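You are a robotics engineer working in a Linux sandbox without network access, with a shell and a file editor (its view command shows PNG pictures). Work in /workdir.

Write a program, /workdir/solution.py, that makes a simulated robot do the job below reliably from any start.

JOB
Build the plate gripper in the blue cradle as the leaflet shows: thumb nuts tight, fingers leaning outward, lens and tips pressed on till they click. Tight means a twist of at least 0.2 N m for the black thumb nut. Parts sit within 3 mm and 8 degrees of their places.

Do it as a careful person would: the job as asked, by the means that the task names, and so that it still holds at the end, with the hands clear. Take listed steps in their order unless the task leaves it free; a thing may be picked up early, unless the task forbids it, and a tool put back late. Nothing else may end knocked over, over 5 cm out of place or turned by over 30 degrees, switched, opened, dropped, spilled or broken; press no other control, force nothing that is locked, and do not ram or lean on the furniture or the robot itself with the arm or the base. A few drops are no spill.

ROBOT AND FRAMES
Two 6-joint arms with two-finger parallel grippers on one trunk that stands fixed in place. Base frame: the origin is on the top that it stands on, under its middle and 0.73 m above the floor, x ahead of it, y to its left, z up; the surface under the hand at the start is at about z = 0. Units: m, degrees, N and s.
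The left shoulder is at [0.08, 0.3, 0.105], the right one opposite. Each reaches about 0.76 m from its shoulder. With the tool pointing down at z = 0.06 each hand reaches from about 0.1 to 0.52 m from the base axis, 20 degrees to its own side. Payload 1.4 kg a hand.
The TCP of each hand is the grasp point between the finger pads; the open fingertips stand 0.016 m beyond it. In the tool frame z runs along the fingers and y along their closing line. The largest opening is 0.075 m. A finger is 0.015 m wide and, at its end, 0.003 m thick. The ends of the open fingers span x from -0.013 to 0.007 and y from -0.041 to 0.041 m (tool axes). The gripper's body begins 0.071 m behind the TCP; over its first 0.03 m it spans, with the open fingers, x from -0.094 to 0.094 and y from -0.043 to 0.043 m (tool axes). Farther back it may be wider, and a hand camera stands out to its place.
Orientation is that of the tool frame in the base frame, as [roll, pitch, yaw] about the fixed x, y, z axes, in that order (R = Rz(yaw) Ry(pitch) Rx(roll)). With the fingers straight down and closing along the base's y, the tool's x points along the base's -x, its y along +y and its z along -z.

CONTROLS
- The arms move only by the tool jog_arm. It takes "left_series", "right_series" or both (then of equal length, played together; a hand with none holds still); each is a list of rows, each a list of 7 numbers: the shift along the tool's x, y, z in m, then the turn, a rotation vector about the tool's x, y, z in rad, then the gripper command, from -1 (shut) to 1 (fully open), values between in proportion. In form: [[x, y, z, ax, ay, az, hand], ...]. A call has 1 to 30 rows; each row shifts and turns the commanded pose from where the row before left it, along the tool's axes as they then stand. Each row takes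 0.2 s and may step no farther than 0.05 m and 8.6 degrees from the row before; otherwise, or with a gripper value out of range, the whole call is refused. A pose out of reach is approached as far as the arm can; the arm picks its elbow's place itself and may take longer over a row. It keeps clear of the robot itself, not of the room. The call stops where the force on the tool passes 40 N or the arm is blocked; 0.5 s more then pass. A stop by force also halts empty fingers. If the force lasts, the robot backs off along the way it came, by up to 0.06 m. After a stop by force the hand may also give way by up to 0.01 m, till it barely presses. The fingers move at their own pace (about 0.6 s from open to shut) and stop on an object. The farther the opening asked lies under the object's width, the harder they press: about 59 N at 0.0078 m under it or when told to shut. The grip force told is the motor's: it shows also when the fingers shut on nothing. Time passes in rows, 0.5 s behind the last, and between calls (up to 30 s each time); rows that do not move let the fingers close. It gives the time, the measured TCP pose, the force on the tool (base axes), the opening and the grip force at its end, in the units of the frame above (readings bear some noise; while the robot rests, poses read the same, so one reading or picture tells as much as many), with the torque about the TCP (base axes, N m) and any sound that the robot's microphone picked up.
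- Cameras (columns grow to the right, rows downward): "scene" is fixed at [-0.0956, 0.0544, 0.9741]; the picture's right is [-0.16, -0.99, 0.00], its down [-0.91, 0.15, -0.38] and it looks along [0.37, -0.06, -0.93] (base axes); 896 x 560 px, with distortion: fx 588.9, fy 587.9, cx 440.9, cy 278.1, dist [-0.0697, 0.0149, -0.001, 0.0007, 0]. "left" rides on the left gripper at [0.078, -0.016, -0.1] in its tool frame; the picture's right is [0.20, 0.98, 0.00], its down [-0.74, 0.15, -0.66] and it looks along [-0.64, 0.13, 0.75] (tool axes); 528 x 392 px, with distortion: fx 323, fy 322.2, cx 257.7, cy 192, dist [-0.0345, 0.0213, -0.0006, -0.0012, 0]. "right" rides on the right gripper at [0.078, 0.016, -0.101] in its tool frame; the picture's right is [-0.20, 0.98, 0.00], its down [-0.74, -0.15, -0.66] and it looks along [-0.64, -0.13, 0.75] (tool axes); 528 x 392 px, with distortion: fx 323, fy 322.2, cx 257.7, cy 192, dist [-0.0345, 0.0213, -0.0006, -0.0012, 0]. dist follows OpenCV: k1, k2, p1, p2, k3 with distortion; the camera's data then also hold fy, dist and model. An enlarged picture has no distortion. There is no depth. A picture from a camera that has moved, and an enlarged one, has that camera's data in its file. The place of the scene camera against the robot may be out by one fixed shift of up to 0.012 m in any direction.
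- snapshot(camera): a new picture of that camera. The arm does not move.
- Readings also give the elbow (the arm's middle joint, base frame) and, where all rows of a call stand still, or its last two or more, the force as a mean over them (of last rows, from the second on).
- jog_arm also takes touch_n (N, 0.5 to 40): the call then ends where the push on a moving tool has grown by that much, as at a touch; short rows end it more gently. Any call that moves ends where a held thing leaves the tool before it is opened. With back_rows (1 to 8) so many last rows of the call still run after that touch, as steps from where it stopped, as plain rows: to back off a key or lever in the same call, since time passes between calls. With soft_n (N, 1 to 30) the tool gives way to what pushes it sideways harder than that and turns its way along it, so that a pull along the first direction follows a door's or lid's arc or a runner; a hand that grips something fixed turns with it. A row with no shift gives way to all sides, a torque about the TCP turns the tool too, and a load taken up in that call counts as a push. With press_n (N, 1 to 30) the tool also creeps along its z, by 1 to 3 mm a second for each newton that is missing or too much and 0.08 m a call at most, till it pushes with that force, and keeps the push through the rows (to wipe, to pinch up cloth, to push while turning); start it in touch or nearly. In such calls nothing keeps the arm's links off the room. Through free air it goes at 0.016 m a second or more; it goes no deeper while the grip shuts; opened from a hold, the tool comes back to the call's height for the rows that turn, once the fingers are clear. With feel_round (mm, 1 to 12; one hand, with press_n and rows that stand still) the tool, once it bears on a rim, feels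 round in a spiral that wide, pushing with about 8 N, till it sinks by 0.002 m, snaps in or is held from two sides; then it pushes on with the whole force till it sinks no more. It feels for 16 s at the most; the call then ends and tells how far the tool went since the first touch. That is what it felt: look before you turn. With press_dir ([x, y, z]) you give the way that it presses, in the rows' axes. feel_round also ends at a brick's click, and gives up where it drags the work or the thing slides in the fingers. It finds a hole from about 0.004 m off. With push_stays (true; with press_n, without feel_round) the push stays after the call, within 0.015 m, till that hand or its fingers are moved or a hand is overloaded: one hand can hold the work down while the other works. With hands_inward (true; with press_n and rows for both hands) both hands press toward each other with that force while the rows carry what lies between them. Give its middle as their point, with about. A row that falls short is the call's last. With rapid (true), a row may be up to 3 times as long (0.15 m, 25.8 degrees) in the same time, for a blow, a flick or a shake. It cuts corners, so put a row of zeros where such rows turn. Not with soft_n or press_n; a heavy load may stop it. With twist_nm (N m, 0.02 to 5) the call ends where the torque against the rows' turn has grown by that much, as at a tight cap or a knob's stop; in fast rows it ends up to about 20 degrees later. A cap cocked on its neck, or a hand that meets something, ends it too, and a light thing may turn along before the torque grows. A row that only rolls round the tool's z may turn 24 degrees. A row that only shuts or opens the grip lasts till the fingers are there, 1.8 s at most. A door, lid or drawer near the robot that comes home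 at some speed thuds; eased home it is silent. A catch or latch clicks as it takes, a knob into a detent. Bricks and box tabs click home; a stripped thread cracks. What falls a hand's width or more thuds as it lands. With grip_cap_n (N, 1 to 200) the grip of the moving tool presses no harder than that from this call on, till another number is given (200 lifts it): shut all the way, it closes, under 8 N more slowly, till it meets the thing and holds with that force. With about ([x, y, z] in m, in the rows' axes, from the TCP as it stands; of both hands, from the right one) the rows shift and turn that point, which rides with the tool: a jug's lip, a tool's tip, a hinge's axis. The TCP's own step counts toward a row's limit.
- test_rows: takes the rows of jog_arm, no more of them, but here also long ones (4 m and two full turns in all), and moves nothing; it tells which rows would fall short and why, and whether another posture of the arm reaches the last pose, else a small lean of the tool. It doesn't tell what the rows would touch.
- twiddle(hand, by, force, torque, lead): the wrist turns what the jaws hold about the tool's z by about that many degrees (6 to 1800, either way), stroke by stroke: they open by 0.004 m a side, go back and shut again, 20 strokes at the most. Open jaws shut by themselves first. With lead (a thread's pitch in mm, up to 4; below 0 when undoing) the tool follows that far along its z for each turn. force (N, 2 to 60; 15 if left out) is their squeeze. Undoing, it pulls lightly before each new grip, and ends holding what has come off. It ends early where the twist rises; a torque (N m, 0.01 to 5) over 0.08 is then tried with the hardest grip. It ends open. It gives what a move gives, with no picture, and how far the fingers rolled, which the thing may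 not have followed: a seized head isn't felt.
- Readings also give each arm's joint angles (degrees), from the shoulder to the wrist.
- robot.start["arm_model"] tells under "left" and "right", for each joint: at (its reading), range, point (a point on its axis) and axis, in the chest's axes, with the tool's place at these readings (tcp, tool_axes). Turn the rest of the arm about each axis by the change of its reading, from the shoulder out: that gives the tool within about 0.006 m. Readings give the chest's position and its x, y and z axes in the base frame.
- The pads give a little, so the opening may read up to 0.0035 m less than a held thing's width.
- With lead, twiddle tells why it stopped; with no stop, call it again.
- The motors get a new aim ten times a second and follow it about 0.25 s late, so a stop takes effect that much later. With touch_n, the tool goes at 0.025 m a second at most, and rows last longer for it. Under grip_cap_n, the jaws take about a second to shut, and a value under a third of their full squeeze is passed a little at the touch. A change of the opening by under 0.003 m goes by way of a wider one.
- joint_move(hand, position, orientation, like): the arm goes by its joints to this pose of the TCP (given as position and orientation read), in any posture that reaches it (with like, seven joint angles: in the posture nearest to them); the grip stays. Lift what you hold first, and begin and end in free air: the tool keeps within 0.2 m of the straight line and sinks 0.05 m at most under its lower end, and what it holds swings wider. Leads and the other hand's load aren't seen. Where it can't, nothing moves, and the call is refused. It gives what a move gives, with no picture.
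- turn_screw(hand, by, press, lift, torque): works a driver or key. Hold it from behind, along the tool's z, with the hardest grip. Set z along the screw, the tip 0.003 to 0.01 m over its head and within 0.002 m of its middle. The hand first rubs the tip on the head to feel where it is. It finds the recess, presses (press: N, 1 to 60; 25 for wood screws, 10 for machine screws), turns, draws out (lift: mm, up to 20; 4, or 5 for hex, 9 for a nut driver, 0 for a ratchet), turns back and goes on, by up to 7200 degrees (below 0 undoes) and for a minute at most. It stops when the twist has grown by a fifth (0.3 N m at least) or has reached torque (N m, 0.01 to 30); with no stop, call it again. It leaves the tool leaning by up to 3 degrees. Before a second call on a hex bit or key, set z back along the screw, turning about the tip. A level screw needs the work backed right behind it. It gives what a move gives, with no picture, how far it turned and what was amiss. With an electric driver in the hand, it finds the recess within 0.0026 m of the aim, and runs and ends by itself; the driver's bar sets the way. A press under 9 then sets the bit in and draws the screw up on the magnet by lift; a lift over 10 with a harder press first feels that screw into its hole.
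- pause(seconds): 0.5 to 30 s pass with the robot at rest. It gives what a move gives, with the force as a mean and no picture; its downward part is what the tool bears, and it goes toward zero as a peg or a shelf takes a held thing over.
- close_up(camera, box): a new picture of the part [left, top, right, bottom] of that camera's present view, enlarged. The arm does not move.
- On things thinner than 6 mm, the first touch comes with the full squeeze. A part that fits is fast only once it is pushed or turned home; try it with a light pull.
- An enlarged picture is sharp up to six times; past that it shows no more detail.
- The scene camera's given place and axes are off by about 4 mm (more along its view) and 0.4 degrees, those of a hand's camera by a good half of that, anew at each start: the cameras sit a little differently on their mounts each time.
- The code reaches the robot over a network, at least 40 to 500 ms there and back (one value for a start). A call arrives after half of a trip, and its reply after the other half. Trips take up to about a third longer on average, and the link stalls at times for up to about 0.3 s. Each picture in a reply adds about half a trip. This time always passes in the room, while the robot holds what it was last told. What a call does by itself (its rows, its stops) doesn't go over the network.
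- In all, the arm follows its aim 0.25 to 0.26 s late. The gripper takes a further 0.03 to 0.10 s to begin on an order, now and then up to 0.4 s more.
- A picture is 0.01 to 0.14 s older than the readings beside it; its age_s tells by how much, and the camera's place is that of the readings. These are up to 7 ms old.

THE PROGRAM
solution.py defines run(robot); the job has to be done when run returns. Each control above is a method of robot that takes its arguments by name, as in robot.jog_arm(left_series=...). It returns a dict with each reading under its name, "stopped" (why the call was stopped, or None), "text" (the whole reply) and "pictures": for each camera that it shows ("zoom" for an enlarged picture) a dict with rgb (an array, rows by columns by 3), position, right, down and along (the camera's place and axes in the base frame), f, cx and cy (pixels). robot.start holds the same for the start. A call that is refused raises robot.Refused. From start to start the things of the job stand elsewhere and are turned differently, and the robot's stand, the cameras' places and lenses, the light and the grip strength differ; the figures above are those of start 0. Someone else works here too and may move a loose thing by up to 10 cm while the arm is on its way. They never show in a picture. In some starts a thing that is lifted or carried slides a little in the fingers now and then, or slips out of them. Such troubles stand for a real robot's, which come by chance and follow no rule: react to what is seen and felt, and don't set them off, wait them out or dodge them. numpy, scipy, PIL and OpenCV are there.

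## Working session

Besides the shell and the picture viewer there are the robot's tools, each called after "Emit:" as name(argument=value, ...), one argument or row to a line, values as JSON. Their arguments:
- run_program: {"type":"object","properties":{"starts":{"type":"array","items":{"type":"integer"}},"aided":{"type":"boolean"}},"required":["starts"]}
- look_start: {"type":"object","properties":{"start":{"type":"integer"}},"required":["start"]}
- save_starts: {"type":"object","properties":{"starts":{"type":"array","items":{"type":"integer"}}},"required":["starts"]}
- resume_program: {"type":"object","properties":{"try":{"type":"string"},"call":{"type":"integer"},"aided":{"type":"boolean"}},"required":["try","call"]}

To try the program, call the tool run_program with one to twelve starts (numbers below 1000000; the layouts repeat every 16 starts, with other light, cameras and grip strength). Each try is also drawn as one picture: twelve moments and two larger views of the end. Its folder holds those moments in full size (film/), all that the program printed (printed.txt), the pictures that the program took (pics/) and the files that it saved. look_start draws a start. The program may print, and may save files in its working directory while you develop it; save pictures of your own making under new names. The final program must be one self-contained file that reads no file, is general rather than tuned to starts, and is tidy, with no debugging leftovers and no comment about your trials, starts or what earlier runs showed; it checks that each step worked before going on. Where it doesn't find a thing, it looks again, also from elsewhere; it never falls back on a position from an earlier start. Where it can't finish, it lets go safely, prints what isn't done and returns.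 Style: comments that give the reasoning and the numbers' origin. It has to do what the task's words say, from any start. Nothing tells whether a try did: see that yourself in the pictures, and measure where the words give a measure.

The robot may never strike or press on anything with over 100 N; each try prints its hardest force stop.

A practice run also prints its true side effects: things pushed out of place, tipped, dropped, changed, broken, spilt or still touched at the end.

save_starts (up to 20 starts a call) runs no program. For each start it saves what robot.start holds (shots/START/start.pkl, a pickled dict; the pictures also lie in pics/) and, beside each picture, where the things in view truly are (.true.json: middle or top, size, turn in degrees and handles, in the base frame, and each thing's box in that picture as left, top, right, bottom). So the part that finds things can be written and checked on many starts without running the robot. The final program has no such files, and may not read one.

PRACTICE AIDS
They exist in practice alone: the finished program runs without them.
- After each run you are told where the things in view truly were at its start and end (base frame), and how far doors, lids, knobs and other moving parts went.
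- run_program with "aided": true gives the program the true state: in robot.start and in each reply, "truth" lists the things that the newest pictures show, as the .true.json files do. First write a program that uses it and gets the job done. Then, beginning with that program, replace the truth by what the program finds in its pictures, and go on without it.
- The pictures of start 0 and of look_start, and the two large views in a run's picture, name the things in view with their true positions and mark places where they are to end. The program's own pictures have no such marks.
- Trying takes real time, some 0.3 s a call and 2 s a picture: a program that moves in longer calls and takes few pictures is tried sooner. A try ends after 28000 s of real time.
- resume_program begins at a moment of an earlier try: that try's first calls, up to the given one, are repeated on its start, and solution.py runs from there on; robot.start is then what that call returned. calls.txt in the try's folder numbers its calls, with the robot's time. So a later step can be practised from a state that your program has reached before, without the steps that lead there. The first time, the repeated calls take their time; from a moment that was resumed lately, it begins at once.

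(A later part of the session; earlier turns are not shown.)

```bash
cd /workdir; cat src/j_plan.py; cat src/d_parts.py
```

```text
from i_survey import *  # build: skip


# ----------------------------------------------------------------------------
# Choosing a hand and a grasp that suit both where a part is and where it goes
# ----------------------------------------------------------------------------

HOVER = 8 * MM  # over the first touch, for the first look at a seat
LOOK_HEIGHT = .045  # from here the camera sees past the jaws to what they will take
TAKE_GAPS, LEAVE_GAPS = (7 * MM, 4.5 * MM, 2.5 * MM), (3.5 * MM, 2 * MM)  # between each open jaw and the part
NUT_OPENING = .042  # swinging back round a nut, the hand strays by up to 6 mm
DETOUR = 3.5  # the cost of putting a part down on the way; a good grasp costs under 1


def rise_over(kind, T, tools):
    """How far tools must rise for their fingertips to be 10 mm over a part."""
    return move(T, kind.shape.corners)[:, 2].max() + .01 - tools[..., 2, 3] - TIP_Z * tools[..., 2, 2]


def shakiness(q):
    """0 for a well bent elbow, 1 at 42 degrees: nearly straight, it and the shoulder set each other off."""
    return np.maximum(60 - q[..., 2] / DEG, 0) / 18


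class Plan:
    """target is the part's pose at its destination; opening and release are the widths at both ends."""

    def __init__(self, cost, arm, part, grasp, opening, target, release):
        self.cost, self.arm, self.part, self.grasp = cost, arm, part, grasp
        self.opening, self.target, self.release = opening, target, release

    @property
    def space(self):
        return (self.opening - self.grasp.width) / 2


class Planner(Surveyor):
    def __init__(self, robot):
        super().__init__(robot)
        self.failures = []  # (arm, pose of its tool) for each grasp that went wrong

    def ratings(self, arm, part, T, grasps, gaps, lift):
        """For each grasp of the part at the pose T: its cost (infinite if it cannot be done) and opening."""
        tools = T @ np.array([g.G for g in grasps])
        heights = np.r_[[0 * tools[:, 0, 0]], np.linspace(.004, lift + 0 * tools[:, 0, 0], 4)].T
        Q = arm.solve(shifted(tools[:, None], heights[..., None] * EZ), 4 * DEG)
        widths = np.array([g.width for g in grasps])
        costs, openings = np.full(len(grasps), np.inf), widths.copy()
        reachable = ~np.isnan(Q).any((1, 2))
        for width, space in itertools.product(set(widths), gaps):
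            i = np.flatnonzero(reachable & (widths == width) & (costs > .3))
            opening = min(width + 2 * space, FULL_OPENING)
            room = self.clearance(arm, Q[i, 1:], opening, skip=[part], floor=-1).reshape(-1, 4).min(1)
            own = self.clearance(arm, Q[i, 0], opening, skip=[part], also=[(part.kind.blocks, T)], floor=0)
            cost = (np.maximum(6 - room / MM, 0) / 3) ** 2 + (gaps[0] - space) / (4 * MM)
            better = (room > 1.2 * MM) & (own > .7 * MM) & (cost < costs[i])
            costs[i[better]], openings[i[better]] = cost[better], opening
        # A stretched arm is soft, and a joint near its end leaves no room for corrections.
        read = np.nan_to_num(Q) - arm.errors[0]
        spare = np.minimum(read - LIMITS[:, 0], LIMITS[:, 1] - read).min((1, 2)) / DEG
        radius = np.linalg.norm(tools[:, :2, 3] - arm.base[:2], axis=1)
        costs += (np.maximum(10 - spare, 0) / 8) ** 2 + (np.maximum(radius - .35, 0) / .2) ** 2 + shakiness(read[:, 0]) ** 2
        for failed in (U for a, U in self.failures if a is arm):  # like within about 20 mm or 25 degrees
            costs += 2.5 * np.exp(-np.sum(((tools - failed) * [1.6, 1.6, 1.6, 50]) ** 2, axis=(1, 2)))
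        return costs + (read[:, 0, 4] / (70 * DEG)) ** 2 + (read[:, 0, 5] / (250 * DEG)) ** 2, openings

    def takings(self, arm, part, T, grasps):
        """(cost, grasp, opening) for each grasp that takes the part from the pose T. The camera should see it."""
        tools = T @ np.array([g.G for g in grasps])
        costs, openings = self.ratings(arm, part, T, grasps, TAKE_GAPS, rise_over(part.kind, T, tools))
        for height in (0, LOOK_HEIGHT):
            eyes = (tools @ arm.mount)[:, :3, 3] + height * EZ
            costs += 3 * self.hidden(move(T, part.kind.shape.centre), eyes, [part])
        return [taking for taking in zip(costs, grasps, openings) if taking[0] < np.inf]

    def leavings(self, arm, part, T, grasps):
        """The best grasp of each family for leaving the part at T: family -> (cost, grasp, opening)."""
        gaps, lift = (LEAVE_GAPS, part.kind.clear + HOVER) if T[2, 3] else (TAKE_GAPS, 0)
        costs, openings = self.ratings(arm, part, T, grasps, gaps, max(lift, .02))
        return {grasps[i].family: (costs[i] + grasps[i].cost, grasps[i], openings[i])
                for i in np.argsort(-costs) if costs[i] < np.inf}

    def turning(self, nut):
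        """The hand and the grasp for screwing a nut. Strokes of half a turn need thirteen headings in a row."""
        options = []
        for arm, tilt in itertools.product(self.arms, TILTS):
            grasps = [g for g in nut.kind.grasps if g.family[4] == tilt]
            costs, _ = self.ratings(arm, nut, nut.upright, grasps, [(NUT_OPENING - grasps[0].width) / 2], .03)
            i = costs.argmin()
            free = np.roll(costs < np.inf, -i)
            run = np.argmin(np.r_[free, False]) + np.argmin(np.r_[free[::-1], False])
            if run > 2:
                options.append((costs[i] + grasps[i].cost + (max(13 - run, 0) / 4) ** 2, arm, grasps[i]))
        if not options:
            raise Trouble("neither hand can turn the thumb nut")
        return min(options, key=lambda option: option[0])[1:]

    def cheapest(self, part, T, takings, leavings):
        """The best plan that joins one arm's taking of the part to its leaving it at T."""
        best = Plan(np.inf, *[None] * 6)
        for arm in takings:
            for cost, grasp, opening in takings[arm]:
                more, last, release = leavings[arm].get(grasp.family, (np.inf, None, None))
                if .6 * cost + more < best.cost:
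                    best = Plan(.6 * cost + more, arm, part, grasp, opening, T @ last.G @ inv(grasp.G), release)
        return best

    def plan(self, part, seat):
        """The best way to the seat, or else to a free spot from which there is a good one: (plan, is direct)."""
        kind = part.kind
        at_seat = {arm: self.leavings(arm, part, seat, [g for g in kind.grasps if g.fits]) for arm in self.arms}
        for grasps in (kind.grasps, kind.grasps + kind.stretches):
            takings = {arm: ways for arm in self.arms if (ways := self.takings(arm, part, part.upright, grasps))}
            if any(cost < DETOUR for ways in takings.values() for cost, _, _ in ways):
                break
        families = {grasp.family for ways in takings.values() for _, grasp, _ in ways}
        grasps = [g for g in grasps if g.family in families]
        direct = self.cheapest(part, seat, takings, at_seat)
        best = (direct.cost, direct, True)
        enough = DETOUR + 1 + min([way[0] for ways in at_seat.values() for way in ways.values()], default=np.inf)
        tilt = min((family[4] for family in families), default=0) * DEG
        for i, T in enumerate(self.spots(part, tilt) if takings and direct.cost > enough else []):
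            first = self.cheapest(part, T, takings, {arm: self.leavings(arm, part, T, grasps) for arm in takings})
            if first.cost < np.inf:
                second = self.cheapest(part, seat, {a: self.takings(a, part, T, kind.grasps) for a in self.arms}, at_seat)
                best = min(best, (DETOUR + .3 * first.cost + second.cost, first, False), key=lambda b: b[0])
            if best[0] < enough + i / 4:  # the longer the search, the less choosy
                break
        if best[0] < np.inf:
            return best[1:]
        pinches = [Plan(cost, arm, part, grasp, opening, part.T, opening) for arm in self.arms
                   for cost, grasp, opening in self.takings(arm, part, part.upright, kind.pinches)]
        if not pinches:
            raise NoWay("neither hand can bring the %s to its place" % kind.title)
        return min(pinches, key=lambda plan: plan.cost), False

    def stranded(self, part):
        """Would the gripper, built up to this part, leave no fair way to take it? If so, returns a seat for it."""
        parts, self.parts = self.parts, []
        for kind in list(KINDS.values())[:list(KINDS).index(part.kind.name) + 1]:
            belows = [self.cradle] if kind.below == "cradle" else [p.T for p in self.parts if p.kind.name == kind.below]
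            self.parts += [Part(kind, T @ offset) for T in belows for offset in kind.seats]
        fair = any(cost < 1.5 * DETOUR for grasps in (kind.grasps, kind.stretches) for arm in self.arms
                   for cost, _, _ in self.takings(arm, part, part.upright, grasps))
        seat, self.parts = self.parts[-1].T, parts
        return None if fair else seat

    def spots(self, part, tilt):
        """Poses on bare table, with 25 mm round the part; first those that suit a tool with that tilt."""
        spots, radius = GRID[::8, ::8].reshape(-1, 3), max(.28, .5 * tilt)  # a level tool needs a stretched arm
        radii = np.sort([np.linalg.norm(spots - arm.base, axis=1) for arm in self.arms], 0)
        order = np.abs(radii[0] - radius) + .6 * np.maximum(radii[1] - radius - .14, 0)
        order += .15 * np.linalg.norm(spots - part.T[:3, 3], axis=1)
        order += 2 * np.maximum(.2 - np.linalg.norm(spots - POLE[0, :3], axis=1), 0)
        turns = itertools.cycle(np.arange(0, 360, 15)[np.arange(24) * 7 % 24] * DEG)
        poses = (flat(*spots[i, :2], next(turns)) for i in np.argsort(order)[:150] for _ in range(2))
        free = (T for T in poses if self.on_table(move(T, 1.4 * part.kind.shape.corners)).all()
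                and self.is_free(part.kind, T, [part], .025))
        return itertools.islice(free, 40)

from c_vision import *  # build: skip


# ----------------------------------------------------------------------------
# The things of the job, measured in close-ups (mm; origin in the middle of the
# underside, x along the long side). Undersides are drawn 0.4 mm high, since
# their rounded edge shows there.
# ----------------------------------------------------------------------------

FOOT = .4
BOTH = (1, -1)

CRADLE = Shape(
    [box(0, 200, 70, FOOT, 8, 5, rho=.6), box(0, 60, 44, 8, 22, 1.5, rho=.5), slot(0, 44.8, 28.8, 8.5, 22, 1.4)]
    + [box(67 * s, 25.9, 39.8, 8, 42.1, rho=.6) for s in BOTH] + [peg(60 * s, 5.9, 42.1, 49.2, 1.1) for s in BOTH]
    + [peg(91 * s, 8.6, 8, 9.5, y=25 * t) for s in BOTH for t in BOTH], 2.5)

SHAPES = {
    "motor": Shape(
        [box(0, 44, 28, z0, z1, rho=.8) for z0, z1 in ((FOOT, 6.1), (6.1, 27.3), (27.3, 34))]
        + [peg(0, 15.9, 34, 39.4, 1.2), box(0, 9, 5, 39.4, 50.2, chamfer=1.05)], 1.2),
    "housing": Shape(
        [box(0, 180, 52, FOOT, 24.4, 4, rho=.6), slot(0, 132, 43.8, 17, 24.4), slot(0, 132, 35.6, 7.9, 17),
         bore(0, 16.9, FOOT, 7.9, 1)] + [peg(78 * s, 5.6, 24.4, 40.2, 1) for s in BOTH]
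        + [bore(60 * s, 6.9, FOOT, 7.9, 1) for s in BOTH], 2.5),
    "disc": Shape(
        [peg(0, 32, FOOT, 8, rho=.4), slot(0, 9.7, 5.7, FOOT, 8, .8)]
        + [peg(11.5 * s, 5, 8, 15.2, 1) for s in BOTH], .8),
    "slider": Shape(
        [box(0, 42, 42.6, FOOT, 7, 2, rho=.5), slot(-12, 6, 24, FOOT, 7, .95),
         box(9, 14, 16, 7, 22, chamfer=.8), box(9, 8, 12, 22, 34, chamfer=1.2)], 1),
    "cover": Shape(
        [box(0, 180, 52, FOOT, 6, 4, rho=.6), peg(0, 22, 6, 19.8), peg(0, 14, 19.8, 27.1, 1)]
        + [slot(29 * s, 24.9, 17.4, FOOT, 6, 1) for s in BOTH] + [bore(78 * s, 6.7, FOOT, 6, 1) for s in BOTH], 2),
    "nut": Shape([peg(0, 14.5, FOOT, 4), peg(0, 25, 4.2, 16, rho=.3), bore(0, 6.8, FOOT, 16, .8)], .8),
    "lens": Shape([lathe([(22, FOOT), (22, 11.2), (21, 13), (18.4, 14.7), (13, 16.3), (5, 17)])], .8),
    "finger": Shape(
        [box(0, 24, 24, FOOT, 13, 2, rho=.4), box(0, 24, 24, 13, 17, 2, rho=.7),
         ([rect(0, 0, 15.7, 13.9, 17), rect(11.33, 0, 17.34, 13.9, 40.6), rect(14, 0, 12, 13.9, 52.6)], 1, .8),
         peg(14, 7.9, 52.6, 63.9, 1.2)], 1),
    "tip": Shape([peg(0, 17, FOOT, 12.5), lathe([(17, 12.5), (17, 15), (12, 17.6)])], .8),
}

# One jaw in the tool frame: z, then the span along x, then inner and outer face beyond half the opening.
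JAW = [(-68, -94, 7, 3.6, 31), (-54.8, -66, 7, 3, 25), (-14.1, -29.9, 6.8, 1.1, 7.8), (12.7, -6, 6.7, -.15, 3)]


@functools.lru_cache(64)
def jaws(width, rails=False):
    """The gripper at an opening; the rails are what else of it the hand's camera sees."""
    lofts = [([rect((x0 + x1) / 2, s * (width / MM + y0 + y1) / 2, x1 - x0, y1 - y0, z)
               for z, x0, x1, y0, y1 in JAW[0 if rails else 1:]], 1, 0) for s in BOTH]
    return Shape(lofts + [box(-42, 104, 150, -100, -61)] * rails, 50 if rails else 1)
```

```bash
cd /workdir; cat src/l_build.py
```

```text
from k_hand import *  # build: skip


# ----------------------------------------------------------------------------
# Fitting parts together
# ----------------------------------------------------------------------------

ASSEMBLY = loose(2, 1, .3, .4)  # how well a calibrated arm knows where the cradle is
PITCH = 1 * MM  # of the studs' thread
TWIST = .45  # N m: twice what is asked, as the reading may be off by 0.15
GOES = 12  # for each part; a part that was moved, or has to change hands, takes several

# A slider has 0.6 mm of play in its channel and no chamfer, so it goes in tipped about its
# long axis and set to one side: one edge is 1.5 mm low and well inside, the other rests on the rim.
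TIPPED, EDGE_DROP, ASIDE = 4 * DEG, 1.5 * MM, 1.5 * MM


def tipped(target, height, side, aside=ASIDE):
    """The pose that far over the seat; side says which edge is up, and is 0 for a level part."""
    return target @ pose(spin(0, side * TIPPED), [0, side * aside, height])


class Builder(Handler):
    def __init__(self, robot):
        super().__init__(robot)
        self.refused = robot.Refused
        self.handy = []  # the parts that will stay within reach

    # -- seeing the assembly -------------------------------------------------

    def sight_assembly(self, views, guess, prior, hiders):
        """The cradle's pose in the views, from its edges and those of all that is mounted on it."""
        members = [(CRADLE, np.eye(4))] + [(p.kind.shape, inv(self.cradle) @ p.T) for p in self.mounted()]
        return fit(views, members, guess, prior, (5, 2.5, 1.4, .9), hiders)

    def sight_seat(self, views, seat, cradle, hiders):
        """The seat's pose. The part below has some play, so its own edges have the last word."""
        shift = cradle @ inv(self.cradle)
        if seat.below is None:
            return cradle @ seat.offset
        others = [(shape, shift @ T) for shape, T in self.solids([seat.below])]
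        T, score, _ = fit(views, seat.below.kind.shape, shift @ seat.below.T, loose(.4, .15, .5, .7), (3, 2, 1.3, .9),
                          others + hiders)
        log("  below", six(gap(shift @ seat.below.T, T)), score)  # build: skip
        return T @ seat.offset

    def inspect(self, arm, part):
        """Whether a part sits on its seat: it must fit there, and no better a little higher up."""
        kind = part.kind
        part.T = kind.twin(self.pose_of(part.seat), part.T)
        views = [arm.look(around(kind.shape, part.T, .008)), arm.look()]
        cradle, score, information = self.sight_assembly(views, self.cradle, ASSEMBLY, [])
        log("  inspect assembly", six(gap(self.cradle, cradle)), score)  # build: skip
        shift = cradle @ inv(self.cradle)
        expected, others = shift @ part.T, [(shape, shift @ T) for shape, T in self.solids([part])]
        T, seated, _ = fit(views[:1], kind.shape, expected, loose(.7, .2, .3, 2), (5, 3, 2, 1.3, .9), others)
        U, raised, _ = max((fit(views[:1], kind.shape, shifted(expected, z * EZ), loose(.5, 2, 2, 3), hiders=others)
                            for z in np.linspace(.003, kind.entry, 4)), key=lambda f: f[1])
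        log("  inspect", six(gap(expected, T)), seated, six(gap(expected, U)), raised)  # build: skip
        show(views[0], others + [(kind.shape, T)], "inspect")  # build: skip
        sits = seated > STILL_THERE and (raised < seated + .05 or U[2, 3] - expected[2, 3] < .002)
        part.T, part.score = (level(inv(shift) @ T, part.T[2, 3]), seated) if sits else (inv(shift) @ U, raised)
        if score > FOUND:
            self.learn(views[1], cradle, information)
        return sits

    def check(self, arm, part):
        """Inspect a part, from a second place if need be. One that does not sit is loose again, or lost."""
        if self.inspect(arm, part):
            return
        arm = self.face(move(part.T, part.kind.height * EZ), [move(arm.tool, arm.mount[:3, 3])]) or arm
        if self.inspect(arm, part):
            return
        if part.score < STILL_THERE:
            self.lose(part)
        elif part.kind.name == "nut":
            part.slack = True
        else:
            part.seat = None
        raise Trouble("the %s does not sit in its place" % part.kind.title)

    # -- inserting -----------------------------------------------------------

    def align(self, plan, seat, aim, side):
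        """Bring the load to 4 mm over the mouth of its fit, by sight. Returns its pose when seated.

        aim is added to where the seat is seen.
        """
        load, arm, kind = self.load, plan.arm, self.load.kind
        cradle, prior = self.cradle, ASSEMBLY
        hover = tipped(plan.target, kind.clear + HOVER, side)
        if kind.shape.radius > .06:  # it would hide what it goes on, so that is first seen from one side
            near = hover[:3, 1] * np.sign(hover[:3, 1] @ (arm.base - hover[:3, 3]))
            self.go(arm, shifted(hover, .055 * near + .015 * EZ) @ inv(load.H))
            view = arm.look()
            cradle, score, _ = self.sight_assembly([view], cradle, prior, [(kind.shape, load.T)])
            log("  aside", six(gap(self.cradle, cradle)), score)  # build: skip
            show(view, [(s, cradle @ inv(self.cradle) @ T) for s, T in self.solids()] + [(kind.shape, load.T)], "aside")  # build: skip
            prior = loose(.7, .4, .15, .15)
        self.go(arm, cradle @ inv(self.cradle) @ hover @ inv(load.H))
        for attempt in range(7):
            frame = np.r_[around(kind.shape, load.T, .006), around(kind.shape, plan.target, .006)]
            views = [arm.look(frame)] + ([arm.look()] if attempt == 0 and kind.shape.radius < .06 else [])
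            self.watch_load(views[0])
            held = [(kind.shape, views[0].tool @ load.H)]
            cradle, score, _ = self.sight_assembly(views, cradle, prior, held)
            log("  assembly", six(gap(self.cradle, cradle)), score)  # build: skip
            if score < .25:
                raise Trouble("the place for the %s is not to be made out" % kind.title)
            prior = loose(.5, .2, .08, .12)
            target = shifted(self.sight_seat(views, seat, cradle, held), aim)
            target = kind.twin(level(target, target[2, 3]), plan.target)
            show(views[0], held + [(s, cradle @ inv(self.cradle) @ T) for s, T in self.solids([load.part])], "align")  # build: skip
            # The last 4 mm are gone by the shoulder alone, which leaves the other joints where they are.
            q = arm.line(tipped(target, kind.entry + abs(side) * EDGE_DROP, side) @ inv(load.H))[-1]
            goal, foot = forward(arm.base, q + self.dip(q, -4 * MM)), load.H[:3, 3]
            tolerance = np.array([.5, 2, min(1.5, 1.2 * kind.swing / DEG), .45 * kind.swing / DEG])
            log("  off", six(gap(goal @ load.H, load.T)))  # build: skip
            if attempt == 6 or attempt and arm.within(goal, foot, (1.1 + .2 * attempt) * tolerance):
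                return target
            if kind.clear > kind.entry and not attempt:
                arm.settle(shifted(goal, (kind.clear - kind.entry + .002) * EZ), foot, 2.5 * tolerance)
            arm.settle(goal, foot, tolerance, 8)

    def dip(self, q, depth):
        """The turn of the shoulder that lowers the load by so much."""
        arm = self.load.arm
        return np.eye(6)[1] * depth / -jacobian(arm.base, q, (forward(arm.base, q) @ self.load.H)[:3, 3])[2, 1]

    def press(self, goal, force, cone=0.0, rows=4, way=-EZ):
        """Push the load to a pose with a force that leans by cone and circles, and ease off.

        A lean under the parts' friction cannot slide the load off a flat rim, but it works it down a chamfer.
        """
        load, arm = self.load, self.load.arm
        t = np.arange(1, rows + 1)
        sway = cone * np.minimum(t / 5, 1) * np.minimum((rows - t) / 3, 1)
        forces = force * np.minimum(t / 3, 1)[:, None] * (way + np.c_[np.cos(t * .7), np.sin(t * .7), 0 * t] * sway[:, None])
        path = [blend(load.T, goal, min(1.5 * i / rows, 1)) @ flat(0, 0, 2.5 * s * load.kind.swing * np.sin(i * 1.1))
                for i, s in zip(t, sway)]
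        Q = inverse(arm.base, np.array(path) @ inv(load.H))
        if np.isnan(Q).any():
            raise NoWay("the %s hand cannot reach that far" % arm.hand)
        arm.follow(list(Q), forces, load.H[:3, 3], ease=False)
        log("  pressed", six(gap(goal, load.T)), arm.force, arm.clicked)  # build: skip
        arm.follow([arm.q] * 2, np.outer([force / 2, 1], way), load.H[:3, 3], ease=False)

    def insert(self, target, side):
        """Lower the load into its fit, as far as a light push takes it. Returns its height over the seat."""
        load, arm, kind = self.load, self.load.arm, self.load.kind
        drop = abs(side) * EDGE_DROP

        def height():
            return load.T[2, 3] - target[2, 3]

        for _ in range(3):
            arm.shove(self.dip(arm.q, height() - kind.entry + 2 * MM + drop / 2))
            log("  dipped", six(gap(target, load.T)), arm.force, arm.clicked)  # build: skip
            if height() < kind.entry + .5 * MM:
                break
        if side and height() > kind.entry - 3.5 * MM:  # with the low edge against its wall, the high one falls in
            self.press(tipped(target, kind.entry - 4 * MM, side, -.6 * MM), 3.5, 0, 7, unit(-EZ - side * target[:3, 1]))
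            log("  sided", six(gap(target, load.T)), arm.force, arm.clicked)  # build: skip
            if height() > kind.entry - MM and side * (inv(target) @ load.T)[1, 3] < -3 * MM:  # it met no wall
                return height()
        if height() > kind.entry - 2.5 * MM:
            self.press(shifted(target, (kind.entry - 2 * MM - drop) * EZ), 5, .45, 24)
            log("  coned", six(gap(target, load.T)), arm.force, arm.clicked)  # build: skip
        for force in (2, 5):
            if kind.rest + .8 * MM < height() < kind.entry - 1.5 * MM and not arm.clicked:
                self.press(shifted(target, (kind.rest - MM) * EZ), force, .3, 16)
                log("  pushed", six(gap(target, load.T)), arm.force, arm.clicked)  # build: skip
        return height()

    def fit_in(self, plan, seat):
        """Bring the load down its fit, to its seat or to its thread or catch. Returns the seat's pose as seen."""
        load, arm, kind = self.load, plan.arm, self.load.kind
        aim, side = np.zeros(3), 0
        if kind.name == "slider":  # tip it the way that leaves the joints more room
            Q = arm.solve(np.array([tipped(plan.target, kind.entry, s) for s in BOTH]) @ inv(load.H))
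            side = BOTH[np.nan_to_num(np.abs(Q[:, 3:5]).max(1), nan=9).argmin()]
        for _ in range(4):
            target = self.align(plan, seat, aim, side)
            hook.save(self, "aligned")  # build: skip
            if kind.name in hook.STOP: raise SystemExit  # build: skip
            arm.clicked = False
            height = self.insert(target, side)
            if height < min(kind.rest + 2.5 * MM, (kind.rest + kind.entry) / 2) or kind.rest and arm.clicked:
                return target
            log("RIM", kind.name, height / MM)  # build: skip
            # It rests on the rim. A camera errs along its line of sight, and the height shows by how much.
            sight = move(arm.tool, arm.mount[:3, 3]) - target[:3, 3]
            if height > kind.entry - 1.5 * MM and not side:
                aim = aim + sight / sight[2] * np.clip(height - kind.entry, -2 * MM, 2 * MM)
            arm.follow(arm.line(shifted(target, (kind.clear + .004) * EZ) @ inv(load.H), 3 * MM))
            side = -side
        raise Trouble("the %s does not go into its place" % kind.title)

    def snap(self, target, seat):
        """Press harder and harder till the load clicks home.

        A finger sits loosely and tips over under a push beside its foot, so the push aims at the foot.
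        """
        load, arm = self.load, self.load.arm
        way = unit((seat.below.T - self.pose_of(seat))[:3, 3] * [.7, .7, 1])
        for force in (11, 17, 23, 29):
            if not arm.clicked:
                self.press(level(target, load.T[2, 3]), force, .1, 10, way)
                log("  snap", force, six(gap(target, load.T)), arm.clicked)  # build: skip
        self.press(target, 2)
        if not arm.clicked and load.T[2, 3] - target[2, 3] > MM:
            raise Trouble("the %s does not click" % load.kind.title)

    # -- screwing ------------------------------------------------------------

    def arc(self, arm, nut, step):
        """The postures that turn the tool about the nut's axis, in steps, as far as it can go."""
        turns = flat(0, 0, step * np.arange(1, 30))
        Q = arm.solve(nut.upright @ turns @ inv(nut.upright) @ arm.tool, 5 * DEG)
        free = self.clearance(arm, Q, NUT_OPENING, skip=[nut]) > 1.5 * MM
        return list(Q[:np.argmin(np.r_[free, False])])

    def stroke(self, arm, nut):
        """Turn the gripped nut clockwise, seen from above, as far as the arm goes or till it is tight.

        Once it bears on the cover its twist grows by 0.0125 N m a degree, and the jaws slip at 0.9 N m.
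        """
        def twist():
            return arm.reply[arm.hand + "_ft_torque"][2]

        start, path = yaw_of(arm.tool), self.arc(arm, nut, -6.8 * DEG)
        try:
            if path:
                arm.follow(path, np.tile(-2 * EZ, (len(path), 1)), move(inv(arm.tool), nut.T[:3, 3]), False, twist_nm=.2)
        except Trouble as trouble:
            if "torque" not in str(trouble):
                raise
        if not arm.synced or twist() > .2:
            lead = arm.command - arm.holding(arm.q)
            for q in self.arc(arm, nut, -4 * DEG)[:12]:
                if nut.slack:
                    arm.send([arm.holding(q) + lead] * 2)
                    log("   twist", twist(), arm.q[5] / DEG)  # build: skip
                    nut.slack = twist() < TWIST
        turns = (wrap(start - yaw_of(arm.tool) - 2) + 2) / (2 * np.pi)  # a stroke may pass half a turn
        nut.T = shifted(nut.T, -min(turns * PITCH, nut.T[2, 3] - self.pose_of(nut.seat)[2, 3]) * EZ)
        log("  stroke", turns * 360, nut.T[2, 3] / MM, twist(), arm.width / MM)  # build: skip
        arm.release(NUT_OPENING)
        if not arm.synced:
            arm.sync()

    def tighten(self, nut):
        """Run a nut down its stud stroke by stroke, looking for it anew before each grip."""
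        arm, grasp = self.turning(nut)
        log("turning", arm.hand, grasp.family)  # build: skip
        self.trying = arm, nut.upright @ grasp.G
        self.use(arm)
        arm.aim = NUT_OPENING
        self.go(arm, shifted(nut.upright @ grasp.G, .03 * EZ))
        for _ in range(24):  # six turns bring it down
            if not self.locate(arm, nut):
                break
            goal = nut.kind.twin(nut.T, arm.tool @ inv(grasp.G)) @ grasp.G
            arm.settle(goal, np.zeros(3), (1.5, 1.3, 2, 10), 5)
            self.grip(arm, nut.kind, grasp)
            self.stroke(arm, nut)
            back = self.arc(arm, nut, 6.8 * DEG)
            if not nut.slack or not back:
                break
            arm.follow(back)
        self.lift(arm, .03)
        self.check(arm, nut)
        if nut.slack:
            raise Trouble("the thumb nut is not tight yet")

    # -- the job -------------------------------------------------------------

    def fetch(self):
        """Bring a part nearer that would later be out of reach, if there is one and a way to it. True if it tried."""
        for part in [p for p in self.parts if not p.seat and p.kind is not self.undone()[0] and p not in self.handy]:
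            seat = self.stranded(part)
            if seat is None:
                self.handy.append(part)
                continue
            try:
                plan, direct = self.plan(part, seat)
            except NoWay:
                continue
            if not direct:
                log("plan", part.kind.name, plan.arm.hand, plan.grasp.family, "fetch", plan.cost, 0, 0)  # build: skip
                if self.approach(plan):
                    self.shift(plan)
                return True
        return False

    def mount(self, kind, seat):
        """One go at filling a seat. It may end with the part only found, or only brought within reach."""
        self.hunt(3 if any(p.kind is kind and not p.seat for p in self.parts) else 8)
        T, choice = self.pose_of(seat), [p for p in self.parts if p.kind is kind and not p.seat]
        if not choice:
            raise Trouble("the %s is not to be found" % kind.title)
        part = min(choice, key=lambda p: np.linalg.norm(p.T[:3, 3] - T[:3, 3]))
        plan, direct = self.plan(part, T)
        log("plan", kind.name, plan.arm.hand, plan.grasp.family, direct, plan.cost, plan.opening / MM, plan.release / MM)  # build: skip
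        arm = plan.arm
        if not self.approach(plan):
            return
        if not direct:
            return self.shift(plan)
        self.take(plan)
        target = self.fit_in(plan, seat)
        if kind.name == "nut":  # a first stroke starts it on its thread
            part.T, part.seat, part.slack, self.load = shifted(target, kind.rest * EZ), seat, True, None
            self.stroke(arm, part)
            part.slack = True
            return self.lift(arm, .03)
        if kind.rest:
            self.snap(target, seat)
        part.seat = seat
        self.let_go(plan.release)
        self.check(arm, part)
        hook.save(self, kind.name)  # build: skip

    def seats(self, kind):
        """The kind's empty seats."""
        belows = [None] if kind.below == "cradle" else [p for p in self.mounted() if p.kind.name == kind.below]
        return [Seat(below, offset) for below in belows for offset in kind.seats
                if not any(p.kind is kind and p.seat.below is below and np.allclose(p.seat.offset, offset) for p in self.mounted())]

    def undone(self):
        """The kinds of which a part is not yet in place, in the leaflet's order."""
        done = [p.kind for p in self.mounted() if not p.slack]
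        return [kind for kind in KINDS.values() if done.count(kind) < NEEDED[kind.name]]

    def build(self):
        goes, troubled = dict.fromkeys(KINDS, 0), False
        troubled = getattr(self, "troubled", False)  # build: skip
        with contextlib.suppress(NoWay):
            self.take_stock()
        while self.undone():
            kind, slack = self.undone()[0], [p for p in self.mounted() if p.slack]
            goes[kind.name] += 1
            if goes[kind.name] > GOES * NEEDED[kind.name]:
                raise Trouble("too many goes at the %s" % kind.title)
            try:
                if troubled:
                    self.recover()
                    troubled = False
                    hook.save(self, "recovered")  # build: skip
                elif slack:
                    self.tighten(slack[0])
                    hook.save(self, "tight")  # build: skip
                elif goes[kind.name] > GOES / 2 or not self.fetch():
                    self.mount(kind, self.seats(kind)[0])
            except (Trouble, self.refused) as trouble:
                print("Setback:", trouble)
                log("TROUBLE", trouble)  # build: skip
                if self.trying and not (self.load and self.load.arm.width < EMPTY):  # a slip is not the grasp's fault
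                    self.failures += [self.trying] * (3 if isinstance(trouble, NoWay) else 1)
                troubled = True
                self.troubled = True; hook.save(self, "trouble"); self.troubled = False  # build: skip
                if "trouble" in hook.STOP: raise SystemExit  # build: skip
            self.trying = None

    def withdraw(self):
        """Leave the hands empty and clear of the work, whatever state the job is in."""
        for _ in range(3 if self.undone() and self.leaflet is not None else 0):
            with contextlib.suppress(Trouble, self.refused):
                self.recover()
                break
        if self.load:
            with contextlib.suppress(Trouble, self.refused):
                self.lower(level(self.load.T))
        for arm in self.arms:
            with contextlib.suppress(Trouble, self.refused):
                self.park(arm)


def run(robot):
    job = Builder(robot)
    try:
        job.survey()
        job.build()
    except (Trouble, robot.Refused) as trouble:
        print("Giving up:", trouble)
    finally:
        job.withdraw()
    undone = ", ".join(kind.title for kind in job.undone())
    print("Not done: " + undone if undone else "The gripper is built.")
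```

```bash
cd /workdir; cat dev/x1.py; cat dev/ov.py; ls runs/039_start29 runs/039_start29/film runs/037_start29; cat runs/039_start29/log.txt | cut -c1-200 | tail -20; cat runs/039_start61/log.txt | cut -c1-200 | tail -12;  cat runs/039_start77/log.txt | cut -c1-200 | tail -12
```

```text
import sys; sys.path[:0]=['/workdir/src','/workdir/dev']
from l_build import *
import hook,time,traceback,glob
PKL,TILT,BANK,HEAD,CAP=%s
def run(robot):
    r=hook.Proxy(robot); job=hook.load(PKL)
    far=lambda p:min(np.linalg.norm(p.T[:3,3]-a.base) for a in job.arms)
    part=max(job.parts,key=far); arm=job.arms[1]; kind=part.kind
    part.T=level(part.T,part.T[2,3])@flat(0,0,-yaw_of(part.T))
    g=kind.grasps_of([(0,10.5,17,[HEAD],1,False)],[TILT],[BANK])[0]; G=g.G
    job.use(arm); arm.aim=.031
    job.go(arm,shifted(part.T@G,.022*EZ))
    print(job.locate(arm,part),part.T[:3,3]*1e3)
    goal=part.T@G
    def rep(tag):
        print(tag,six(gap(goal,arm.tool)),arm.force,round(arm.width*1e3,1),arm.q[2]/DEG//1)
        v=arm.look(around(kind.shape,arm.tool@inv(G),.015)); show(v,[(kind.shape,part.T),(jaws(round(arm.width,4)),v.tool)],tag)
    rep('hover')
    path=arm.line(shifted(goal,-.002*EZ),3*MM); path+=path[-1:]*4
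    F=np.outer(np.clip((np.arange(len(path))-len(path)+5)/2,0,1),-2.5*EZ)
    arm.follow(path,F,TIP_Z*EZ,False); rep('down')
    arm.grip(0.0,grip_cap_n=CAP); rep('grip')
    arm.follow(arm.line(shifted(goal,.02*EZ+.02*unit((arm.base-goal[:3,3])*[1,1,0])),3*MM)); rep('up')
    arm.follow(arm.line(shifted(goal,.02*EZ+.1*unit((arm.base-goal[:3,3])*[1,1,0])),10*MM)); rep('back')
import sys,glob,cv2,os
from mont import mont
run=glob.glob('/workdir/runs/%s*'%sys.argv[1])[0]; sel=sys.argv[2].split(',')
fs=sorted(glob.glob(run+'/ov/*.jpg')); b=os.path.basename
def ok(f):
    n=int(b(f)[:3]); return any((int(s.split('-')[0])<=n<=int(s.split('-')[-1])) if s[0].isdigit() else s in b(f) for s in sel)
fs=[f for f in fs if ok(f)]; k=len(fs); cols=int(sys.argv[3]) if len(sys.argv)>3 else 2 if k<=4 else 3 if k<=9 else 4
mont([cv2.imread(f)[...,::-1] for f in fs],'/workdir/pics/m0.png',cols,[b(f) for f in fs],scale=min(1,2/cols))
runs/037_start29:
calls.txt
film
film.png
log.txt
moves.pkl
ov
pics
printed.txt
replies.txt
solution.py
vw

runs/039_start29:
calls.txt
film
film.png
log.txt
moves.pkl
ov
pics
printed.txt
replies.txt
s088_planned.pkl
s088_survey.pkl
s092_planned.pkl
solution.py
vw

runs/039_start29/film:
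00_0s.png
01_24s.png
02_42s.png
03_68s.png
04_86s.png
05_111s.png
06_129s.png
07_191s.png
08_222s.png
09_272s.png
10_304s.png
11_345s.png
62 143 hunt ['finger', 'tip'] [ 0.55 -0.09  0.01]
65 178 hunt ['finger', 'tip'] [-0.05  0.04  0.03]
71 210 hunt ['finger', 'tip'] [ 0.69 -0.35  0.03]
77 238 hunt ['tip'] [ 0.16 -0.33  0.  ]
82 261 hunt ['tip'] [ 0.76 -0.11  0.  ]
86 283 hunt [] [ 0.52 -0.14  0.03]
88 289 plan tip right (0, 10.5, 17, 40, 64, 0) False 10.65 0.73 31.00
92 304 locate tip [ 0.03  0.36  4.83  0.   -0.31  0.  ] 0.61
92 304 plan tip right (0, 10.5, 17, 40, 64, 0) False 10.39 0.73 31.00
95 309 locate tip [-1.54  0.25  0.82 -0.01 -0.03 -0.  ] 0.62
97 316 at pinch [-3.13 -1.56 -4.5  -0.27  0.88 -0.2 ] [-3.06 -0.86  3.36]
98 318 gripped 15.10 17.00 14.20
100 321 load [  9.78  -9.04   8.25  -2.09 -28.03 -19.96] 0.19 0.62
100 321 put back 5 [ 0.62 -0.18  0.  ] [11.82 36.97 85.59  5.22  3.35  5.27]
103 336   lowering 27.79 32.69 [-0.3  0.3  0.6]
79 237 plan tip right (0, 10.5, 17, 40, 64, 0) False 5.10 0.72 31.00
82 248 locate tip [-0.63 -0.    0.53 -0.03 -0.01  0.  ] 0.68
84 256 at pinch [-3.69 -1.17 -3.3  -0.13  0.83 -0.06] [-3.07 -1.29  3.72]
85 258 gripped 18.60 17.00 11.60
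86 260 NEWKEYS {'stopped in row 7 (right hand)': 'the held thing left the tool; the commanded pose is now the measured one'}
86 260 STOPPED stopped in row 7 (right hand): the held thing left the tool; the commanded pose is now the measured one
86 260 TROUBLE stopped in row 7 (right hand): the held thing left the tool; the commanded pose is now the measured one
86 260 recover: lost tip [ 0.76 -0.13  0.01]
89 264 hunt ['tip'] [ 0.76 -0.13  0.  ]
92 270 plan tip right (0, 10.5, 17, 40, 64, 0) False 10.37 0.72 31.00
95 286 locate tip [ 0.29  0.16  1.62  0.03 -0.08 -0.  ] 0.65
95 286 TROUBLE neither hand can bring the finger tip to its place
80 238 hunt ['finger'] [ 0.69 -0.35  0.03]
82 246 hunt [] [ 0.52 -0.14  0.03]
84 252 plan tip right (0, 10.5, 17, 40, 64, 0) False 9.31 0.72 31.00
88 267 locate tip [-2.22  0.02  1.65 -0.09 -0.17  0.  ] 0.62
90 274 at pinch [-0.98  0.03 -3.43 -0.03  0.43 -0.13] [-2.39 -1.04  4.01]
91 275 gripped 16.50 17.00 9.20
92 278 NEWKEYS {'stopped in row 9 (right hand)': 'the held thing left the tool; the commanded pose is now the measured one'}
92 278 STOPPED stopped in row 9 (right hand): the held thing left the tool; the commanded pose is now the measured one
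92 278 TROUBLE stopped in row 9 (right hand): the held thing left the tool; the commanded pose is now the measured one
92 278 recover: lost tip [ 0.76 -0.13  0.01]
95 281 hunt ['tip'] [ 0.76 -0.13  0.  ]
98 292 TROUBLE neither hand can bring the finger tip to its place
```

```bash
cd /workdir; cat src/h_room.py; sed -n 1,60p src/a_kin.py
```

```text
from g_kinds import *  # build: skip


# ----------------------------------------------------------------------------
# What stands where, and ways for the arms between it all
# ----------------------------------------------------------------------------

class Part:
    def __init__(self, kind, T, score=1.0):
        self.kind, self.T, self.score = kind, T, score
        self.seat = None  # once it is mounted
        self.slack = False  # of a nut that is on its stud but not yet tight

    @property
    def solid(self):
        return self.kind.shape, self.T

    @property
    def upright(self):
        """Its pose without the errors of measuring: level, and on the table unless it clearly lies on something."""
        return level(self.T, self.T[2, 3] * (self.T[2, 3] > .006))


class Seat:
    """A place for a part on the part below, or on the cradle."""

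    def __init__(self, below, offset):
        self.below, self.offset = below, offset


# The jaw's foot is a long beam that the hand's camera does not see; the room it takes is read off side views.
JAW_ROOM = [(-68, -97, 7, 3, 31), (-50, -97, 7, 3, 27), (-41, -64, 7, 2.4, 20)] + JAW[2:]


@functools.lru_cache(64)
def hand_points(width):
    """Points on both faces of the jaws, as x, y, z and radius in the tool frame."""
    z, x0, x1, y0, y1 = np.array(JAW_ROOM).T
    points = []
    for level in (TIP_Z / MM, 10, 5, 0, -6, -14, -23, -32, -41, -50, -60):
        low, high, inner, outer = (np.interp(level, z, v) for v in (x0, x1, y0, y1))
        for x in np.linspace(low, high, int((high - low) / (5 if level > -15 else 11)) + 2):
            points += [(x, s * (width / MM / 2 + y), level, 0) for s in BOTH for y in (inner, outer)]
    return np.array(points) * MM


# Balls round the gripper's body (tool frame, mm), and round the robot's camera pole (base frame, m).
BODY = np.array([(x, y, -86, 21) for x in (-78, -44, -8) for y in (-28, 0, 28)]
                + [(-44, 0, -120, 38), (-44, 0, -150, 38), (20, 0, -110, 12), (50, 0, -108, 12)]) * MM
POLE = np.array([(.02, 0, .02, .065), (.02, 0, .075, .05)]
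                + [(.02 - .3 * t, 0, .075 + t, .04) for t in np.arange(.04, .5, .04)])
BASE_PLATE = np.array([.042, .105])  # half the size of the plate under each arm
TRUNK = np.r_[POLE, [[*base[:2], z, .05] for base in BASES.values() for z in (.02, .08, .14)]]


def behind_trunk(eyes, spots, margin=0.0):
    """Which lines of sight pass through the pole or an arm's base."""
    ray, blocked = spots - eyes, False
    for ball in TRUNK:
        t = np.clip(((ball[:3] - eyes) * ray).sum(-1) / (ray * ray).sum(-1), 0, 1)
        blocked |= np.linalg.norm(eyes + t[..., None] * ray - ball[:3], axis=-1) < ball[3] + margin
    return blocked


def arm_balls(arm, Q):
    """Balls round the gripper's body, the camera and the links (the last seven) for each posture."""
    T, P, axes = chain(arm.base, Q)
    local = np.r_[BODY, [[.084, arm.mount[1, 3], -.108, .0165]]]
    links = [P[:, 4] - .035 * axes[:, 4], P[:, 3]] + [P[:, 3] + t * (P[:, 2] - P[:, 3]) for t in (.25, .5, .75, 1)]
    links += [P[:, 2] + t * (P[:, 1] - P[:, 2]) for t in (.25, .5, .75, 1)] + [P[:, 0] + .04 * EZ]
    radii = np.r_[local[:, 3], .048, .042, .04, .04, .045, .05, .045, .04, .04, .045, .045]
    return np.concatenate([move(T, local[:, :3]), np.stack(links, 1)], 1), radii, len(local)


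def block_distance(points, block, T):
    p = np.abs(move(inv(T).astype(np.float32), points) - block[:3].astype(np.float32))
    x, y, z = p[..., 0] - (block[3] - block[6]), p[..., 1] - (block[4] - block[6]), p[..., 2] - block[5]
    side = np.hypot(np.maximum(x, 0), np.maximum(y, 0)) + np.minimum(np.maximum(x, y), 0) - block[6]
    return np.hypot(np.maximum(side, 0), np.maximum(z, 0)) + np.minimum(np.maximum(side, z), 0)


PARKED = 35


def stance(arm, azimuth, wrist=84):
    """The drawn-in posture for looking over the table; the azimuth counts outward. Both are in degrees."""
    return np.array([arm.side * azimuth, -15, 108, wrist, 0, 0]) * DEG + arm.errors[0]


class Room:
    def __init__(self, arms):
        self.arms, self.parts = arms, []
        self.cradle = self.leaflet = None
        self.outline = None  # the table's edges as rows (nx, ny, d); walls stand behind some of them
        self.floor = 0.0  # raised while the parts' places are not known

    def solids(self, skip=()):
        return [(CRADLE, self.cradle)] + [p.solid for p in self.parts if p not in skip]

    def blocks(self, skip=()):
        return [(CRADLE_BLOCKS, self.cradle)] + [(p.kind.blocks, p.T) for p in self.parts if p not in skip]

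    def hidden(self, spot, eyes, skip=(), margin=0.0):
        """From which of the eyes a spot cannot be seen."""
        solids = self.solids(skip) + [(SCREEN, self.leaflet @ BOARD_LEAN)]
        blocked = [shape.hides(move(inv(T), eyes), move(inv(T), spot)) for shape, T in solids]
        return np.any(blocked, 0) | behind_trunk(eyes, spot, margin)

    def mounted(self):
        return [p for p in self.parts if p.seat]

    def pose_of(self, seat):
        return (seat.below.T if seat.below else self.cradle) @ seat.offset

    def clearance(self, arm, Q, width, held=None, skip=(), also=(), floor=None, now=False):
        """The least distance, for each posture, of arm and held part from all else.

        held: (kind, pose in the tool); also: further (blocks, pose) pairs to keep clear of. The other
        arm is taken as it stands now, or else as parked.
        """
        Q = np.reshape(Q, (-1, 6))
        result, ok = np.full(len(Q), -1.0), ~np.isnan(Q).any(1)
        if not ok.any():
            return result
        balls, radii, n = arm_balls(arm, Q[ok])
        local = hand_points(round(width, 3))[:, :3]
        if held:
            local = np.r_[local, move(held[1], held[0].shape.P[::max(1, len(held[0].shape.P) // 200)])]
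        fine = move(forward(arm.base, Q[ok]), local).astype(np.float32)
        X = np.concatenate([fine, balls[:, :-5].astype(np.float32)], 1)
        r = np.r_[np.zeros(len(local)), radii[:-5]].astype(np.float32)
        least = (X[..., 2] - r).min(1) - (self.floor if floor is None else floor)
        low, high = (X - r[:, None]).min(1) - .03, (X + r[:, None]).max(1) + .03
        for blocks, T in self.blocks(skip) + list(also):
            for block, middle in zip(blocks, move(T, blocks[:, :3])):
                size = np.abs(T[:3, :3]) @ block[3:6]
                i = np.flatnonzero(((middle + size > low) & (middle - size < high)).all(1))
                if len(i):
                    least[i] = np.minimum(least[i], (block_distance(X[i], block, T) - r).min(1))
        # The leaflet, the walls and the robot itself are known less well, and get extra room.
        X, r = np.concatenate([fine[:, ::3], balls[:, :-5]], 1), np.r_[np.zeros(len(local[::3])), radii[:-5]]
        board = np.array([.1, 0, .11, .1, BOARD_WIDTH / 2, .2, 0])
        least = np.minimum(least, (block_distance(X, board, self.leaflet @ BOARD_LEAN) - r).min(1) - .006)
        inside = -(X[..., :2] @ self.outline[:, :2].T + self.outline[:, 2]).max(-1) - r
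        home = .2 - np.linalg.norm(X[..., :2] - arm.base[:2], axis=-1) - r
        least = np.minimum(least, np.maximum(inside, home).min(1))
        other = next(a for a in self.arms if a is not arm)
        q = other.q if now else stance(other, PARKED)
        centres, sizes, _ = arm_balls(other, q[None])
        fingers = move(forward(other.base, q), [-.03, 0, -.035])
        others = np.r_[POLE, np.c_[centres[0], sizes + .015], [[*fingers, .075]]]
        for ball in others:
            least = np.minimum(least, (np.linalg.norm(X - ball[:3], axis=-1) - r).min(1) - ball[3])
        # The robot keeps the hand off its own upper arm and base, and goes by its readings in that.
        # Its margin varies from none to 10 mm, so this room counts half.
        read = Q[ok] - arm.errors[0]
        balls = arm_balls(arm, read)[0]
        X = np.concatenate([move(forward(arm.base, read), local[::3]), balls[:, :n]], 1)
        for k in range(-5, 0):
            apart = np.linalg.norm(X - balls[:, k, None], axis=-1) - r[:X.shape[1]] - radii[k]
            least = np.minimum(least, apart.min(1) / 2 - .0005)
        result[ok] = least
        return result

    def reach(self, arm, T):
        """Joint angles for each pose, the tool leant away from the shoulder as little as it must be."""
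        T = np.reshape(T, (-1, 4, 4))
        d = T[:, :3, 3] - arm.base
        H = spin(2, np.arctan2(d[:, 1], d[:, 0]))[:, None]
        R = H @ spin(1, -np.arange(0, 50, 2) * DEG) @ np.swapaxes(H, -1, -2) @ T[:, None, :3, :3]
        Q = arm.solve(pose(R, T[:, None, :3, 3]), 2.5 * DEG)
        return Q[np.arange(len(Q)), np.isnan(Q).any(-1).argmin(1)]

    def rise(self, arm, q, height):
        """Postures from q straight up, drawing in a little where the arm is stretched."""
        T = forward(arm.base, q)
        steps = np.linspace(0, height, int(height / .012) + 2)[1:, None]
        for inward in (0, .4, .8):
            Q = self.reach(arm, shifted(T, steps * (EZ + inward * unit((arm.base - T[:3, 3]) * [1, 1, 0]))))
            if not np.isnan(Q).any():
                return [q] + list(Q) * bool(height)
        return None

    def route(self, arm, goal, width, held=None, skip=()):
        """A way to the goal: up, across by the joints, and down; as low as leaves 15 mm of room.

        An empty hand crosses over the tallest loose part if it can, as that may have been moved.
        """
        tallest = max([p.kind.height for p in self.parts if not p.seat and not held], default=0)
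        start, best = arm.q, (-1, None)
        z0, z1 = forward(arm.base, np.array([start, goal]))[:, 2, 3]
        ends = self.clearance(arm, [start, goal], width, held, skip, now=True)
        ends_of_swing = [(q[0], q[5]) for q in (start, goal)]  # stops on the way, drawn in: (azimuth, roll)
        vias = [[], [np.mean(ends_of_swing, 0)], ends_of_swing]
        vias += [[(arm.side * azimuth * DEG, q[5]) for q in (start, goal)] for azimuth in (-30, 10)]
        for via, level in itertools.product(vias, (None, 0, .02, .045, .07, .1, .135, .17)):
            if level is None:
                up, down = [start], [goal]
            else:
                top = max(z0, z1, level + min(z0, z1)) + .2 * level
                up, down = self.rise(arm, start, top - z0), self.rise(arm, goal, top - z1)
            if up is None or down is None:
                continue
            stops = [up[-1]] + [np.r_[azimuth, np.array([-12, 92, 78, 0]) * DEG, roll] for azimuth, roll in via]
            across = [q for a, b in zip(stops, stops[1:] + down[-1:]) for q in between(arm, a, b, bool(held))]
            path = up[1:] + up[-1:] * (len(up) > 1) + across + down[::-1] * (len(down) > 1)
            # Near its ends the way need only be as free as they are; the need grows with the distance from them.
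            p = forward(arm.base, np.array([start] + path))[:, :3, 3]
            swung = np.abs(np.diff([start] + path, axis=0)).max(1) * .05
            gone = np.cumsum(np.maximum(np.linalg.norm(np.diff(p, axis=0)[:, :2], axis=1), swung))
            need = np.minimum(.015, np.minimum(min(ends[0], .003) - .001 + .3 * gone,
                                               min(ends[1], .003) - .001 + .3 * (gone[-1] - gone)))
            spare = (self.clearance(arm, path, width, held, skip, now=True) - need).min()
            midway = np.minimum(gone, gone[-1] - gone) > .04
            spare = min(spare, max((p[1:, 2] - TIP_Z - tallest - .005)[midway].min(initial=0), -.001))
            if spare >= 0:
                return path
            best = max(best, (spare, path), key=lambda b: b[0])
        if best[0] < -.009:
            raise NoWay("no free way for the %s arm" % arm.hand)
        return best[1]

    def viewpoints(self, arm, target, distances, width, held=None):
        """Free postures whose camera has the target in the open part of its picture, beyond the fingers."""
        d = target - arm.base
        grid = np.array(list(itertools.product(range(-105, 106, 15), range(0, 46, 9), (-18, 0, 18), distances)))
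        roll, lean, swing = grid[:, :3].T * DEG
        R = spin(2, np.arctan2(d[1], d[0])) @ spin(1, -lean) @ spin(0, swing) @ spin(2, roll) @ DOWN
        seen = arm.mount[:3, 3] + grid[:, 3:] * unit(np.array([-.38, .08 * arm.side, .92]))
        Q = arm.solve(pose(R, target - (R @ seen[..., None])[..., 0]), 5 * DEG)
        Q = Q[~np.isnan(Q).any(1)]
        return Q[self.clearance(arm, Q, width, held) > .02]


def between(arm, a, b, gently=False):
    """Postures from a to b by the joints, one a row, starting and ending slowly."""
    p = forward(arm.base, np.linspace(a, b, 9))[:, :3, 3]
    length = np.linalg.norm(np.diff(p, axis=0), axis=1).max() * 8
    turn = np.linalg.norm(rotvec(forward(arm.base, a)[:3, :3].T @ forward(arm.base, b)[:3, :3]))
    rows = max(length / (.024 if gently else .032), max(turn, np.abs(b - a).max()) / (6.3 * DEG))
    speed = np.minimum(np.minimum(np.arange(1, rows + 3), np.arange(1, rows + 3)[::-1]) / 2.5, 1)
    return list(a + np.cumsum(speed)[:, None] / speed.sum() * (b - a))
import contextlib
import functools
import itertools
import os

os.environ.setdefault("OPENBLAS_NUM_THREADS", "1")  # all matrices here are small

import cv2
import numpy as np
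from scipy.spatial import ConvexHull
from scipy.spatial.transform import Rotation

MM = 1e-3
DEG = np.pi / 180
EX, EY, EZ = np.eye(3)
import hook  # build: skip
from hook import log, show, six  # build: skip


# ----------------------------------------------------------------------------
# Rigid motions (4 x 4 matrices; most helpers take whole stacks of them)
# ----------------------------------------------------------------------------

def unit(v):
    return v / np.maximum(np.linalg.norm(v, axis=-1, keepdims=True), 1e-12)


def rot(vector):
    return cv2.Rodrigues(np.asarray(vector, float))[0]


def rotvec(R):
    return Rotation.from_matrix(R).as_rotvec()


def spin(axis, angle):
    """Rotation matrices about coordinate axis 0, 1 or 2."""
    R = np.zeros(np.shape(angle) + (3, 3))
    i, j = (axis + 1) % 3, (axis + 2) % 3
    R[..., axis, axis] = 1
    R[..., i, i] = R[..., j, j] = np.cos(angle)
    R[..., j, i] = np.sin(angle)
    R[..., i, j] = -R[..., j, i]
    return R


def pose(R=np.eye(3), p=(0, 0, 0)):
    T = np.zeros(np.broadcast_shapes(np.shape(R)[:-2], np.shape(p)[:-1]) + (4, 4))
    T[..., :3, :3], T[..., :3, 3], T[..., 3, 3] = R, p, 1
    return T


def flat(x, y, yaw, z=0.0):
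    return pose(spin(2, yaw), np.stack(np.broadcast_arrays(x, y, z), -1))


def inv(T):
    R = np.swapaxes(T[..., :3, :3], -1, -2)
    return pose(R, -(R @ T[..., :3, 3:])[..., 0])
```

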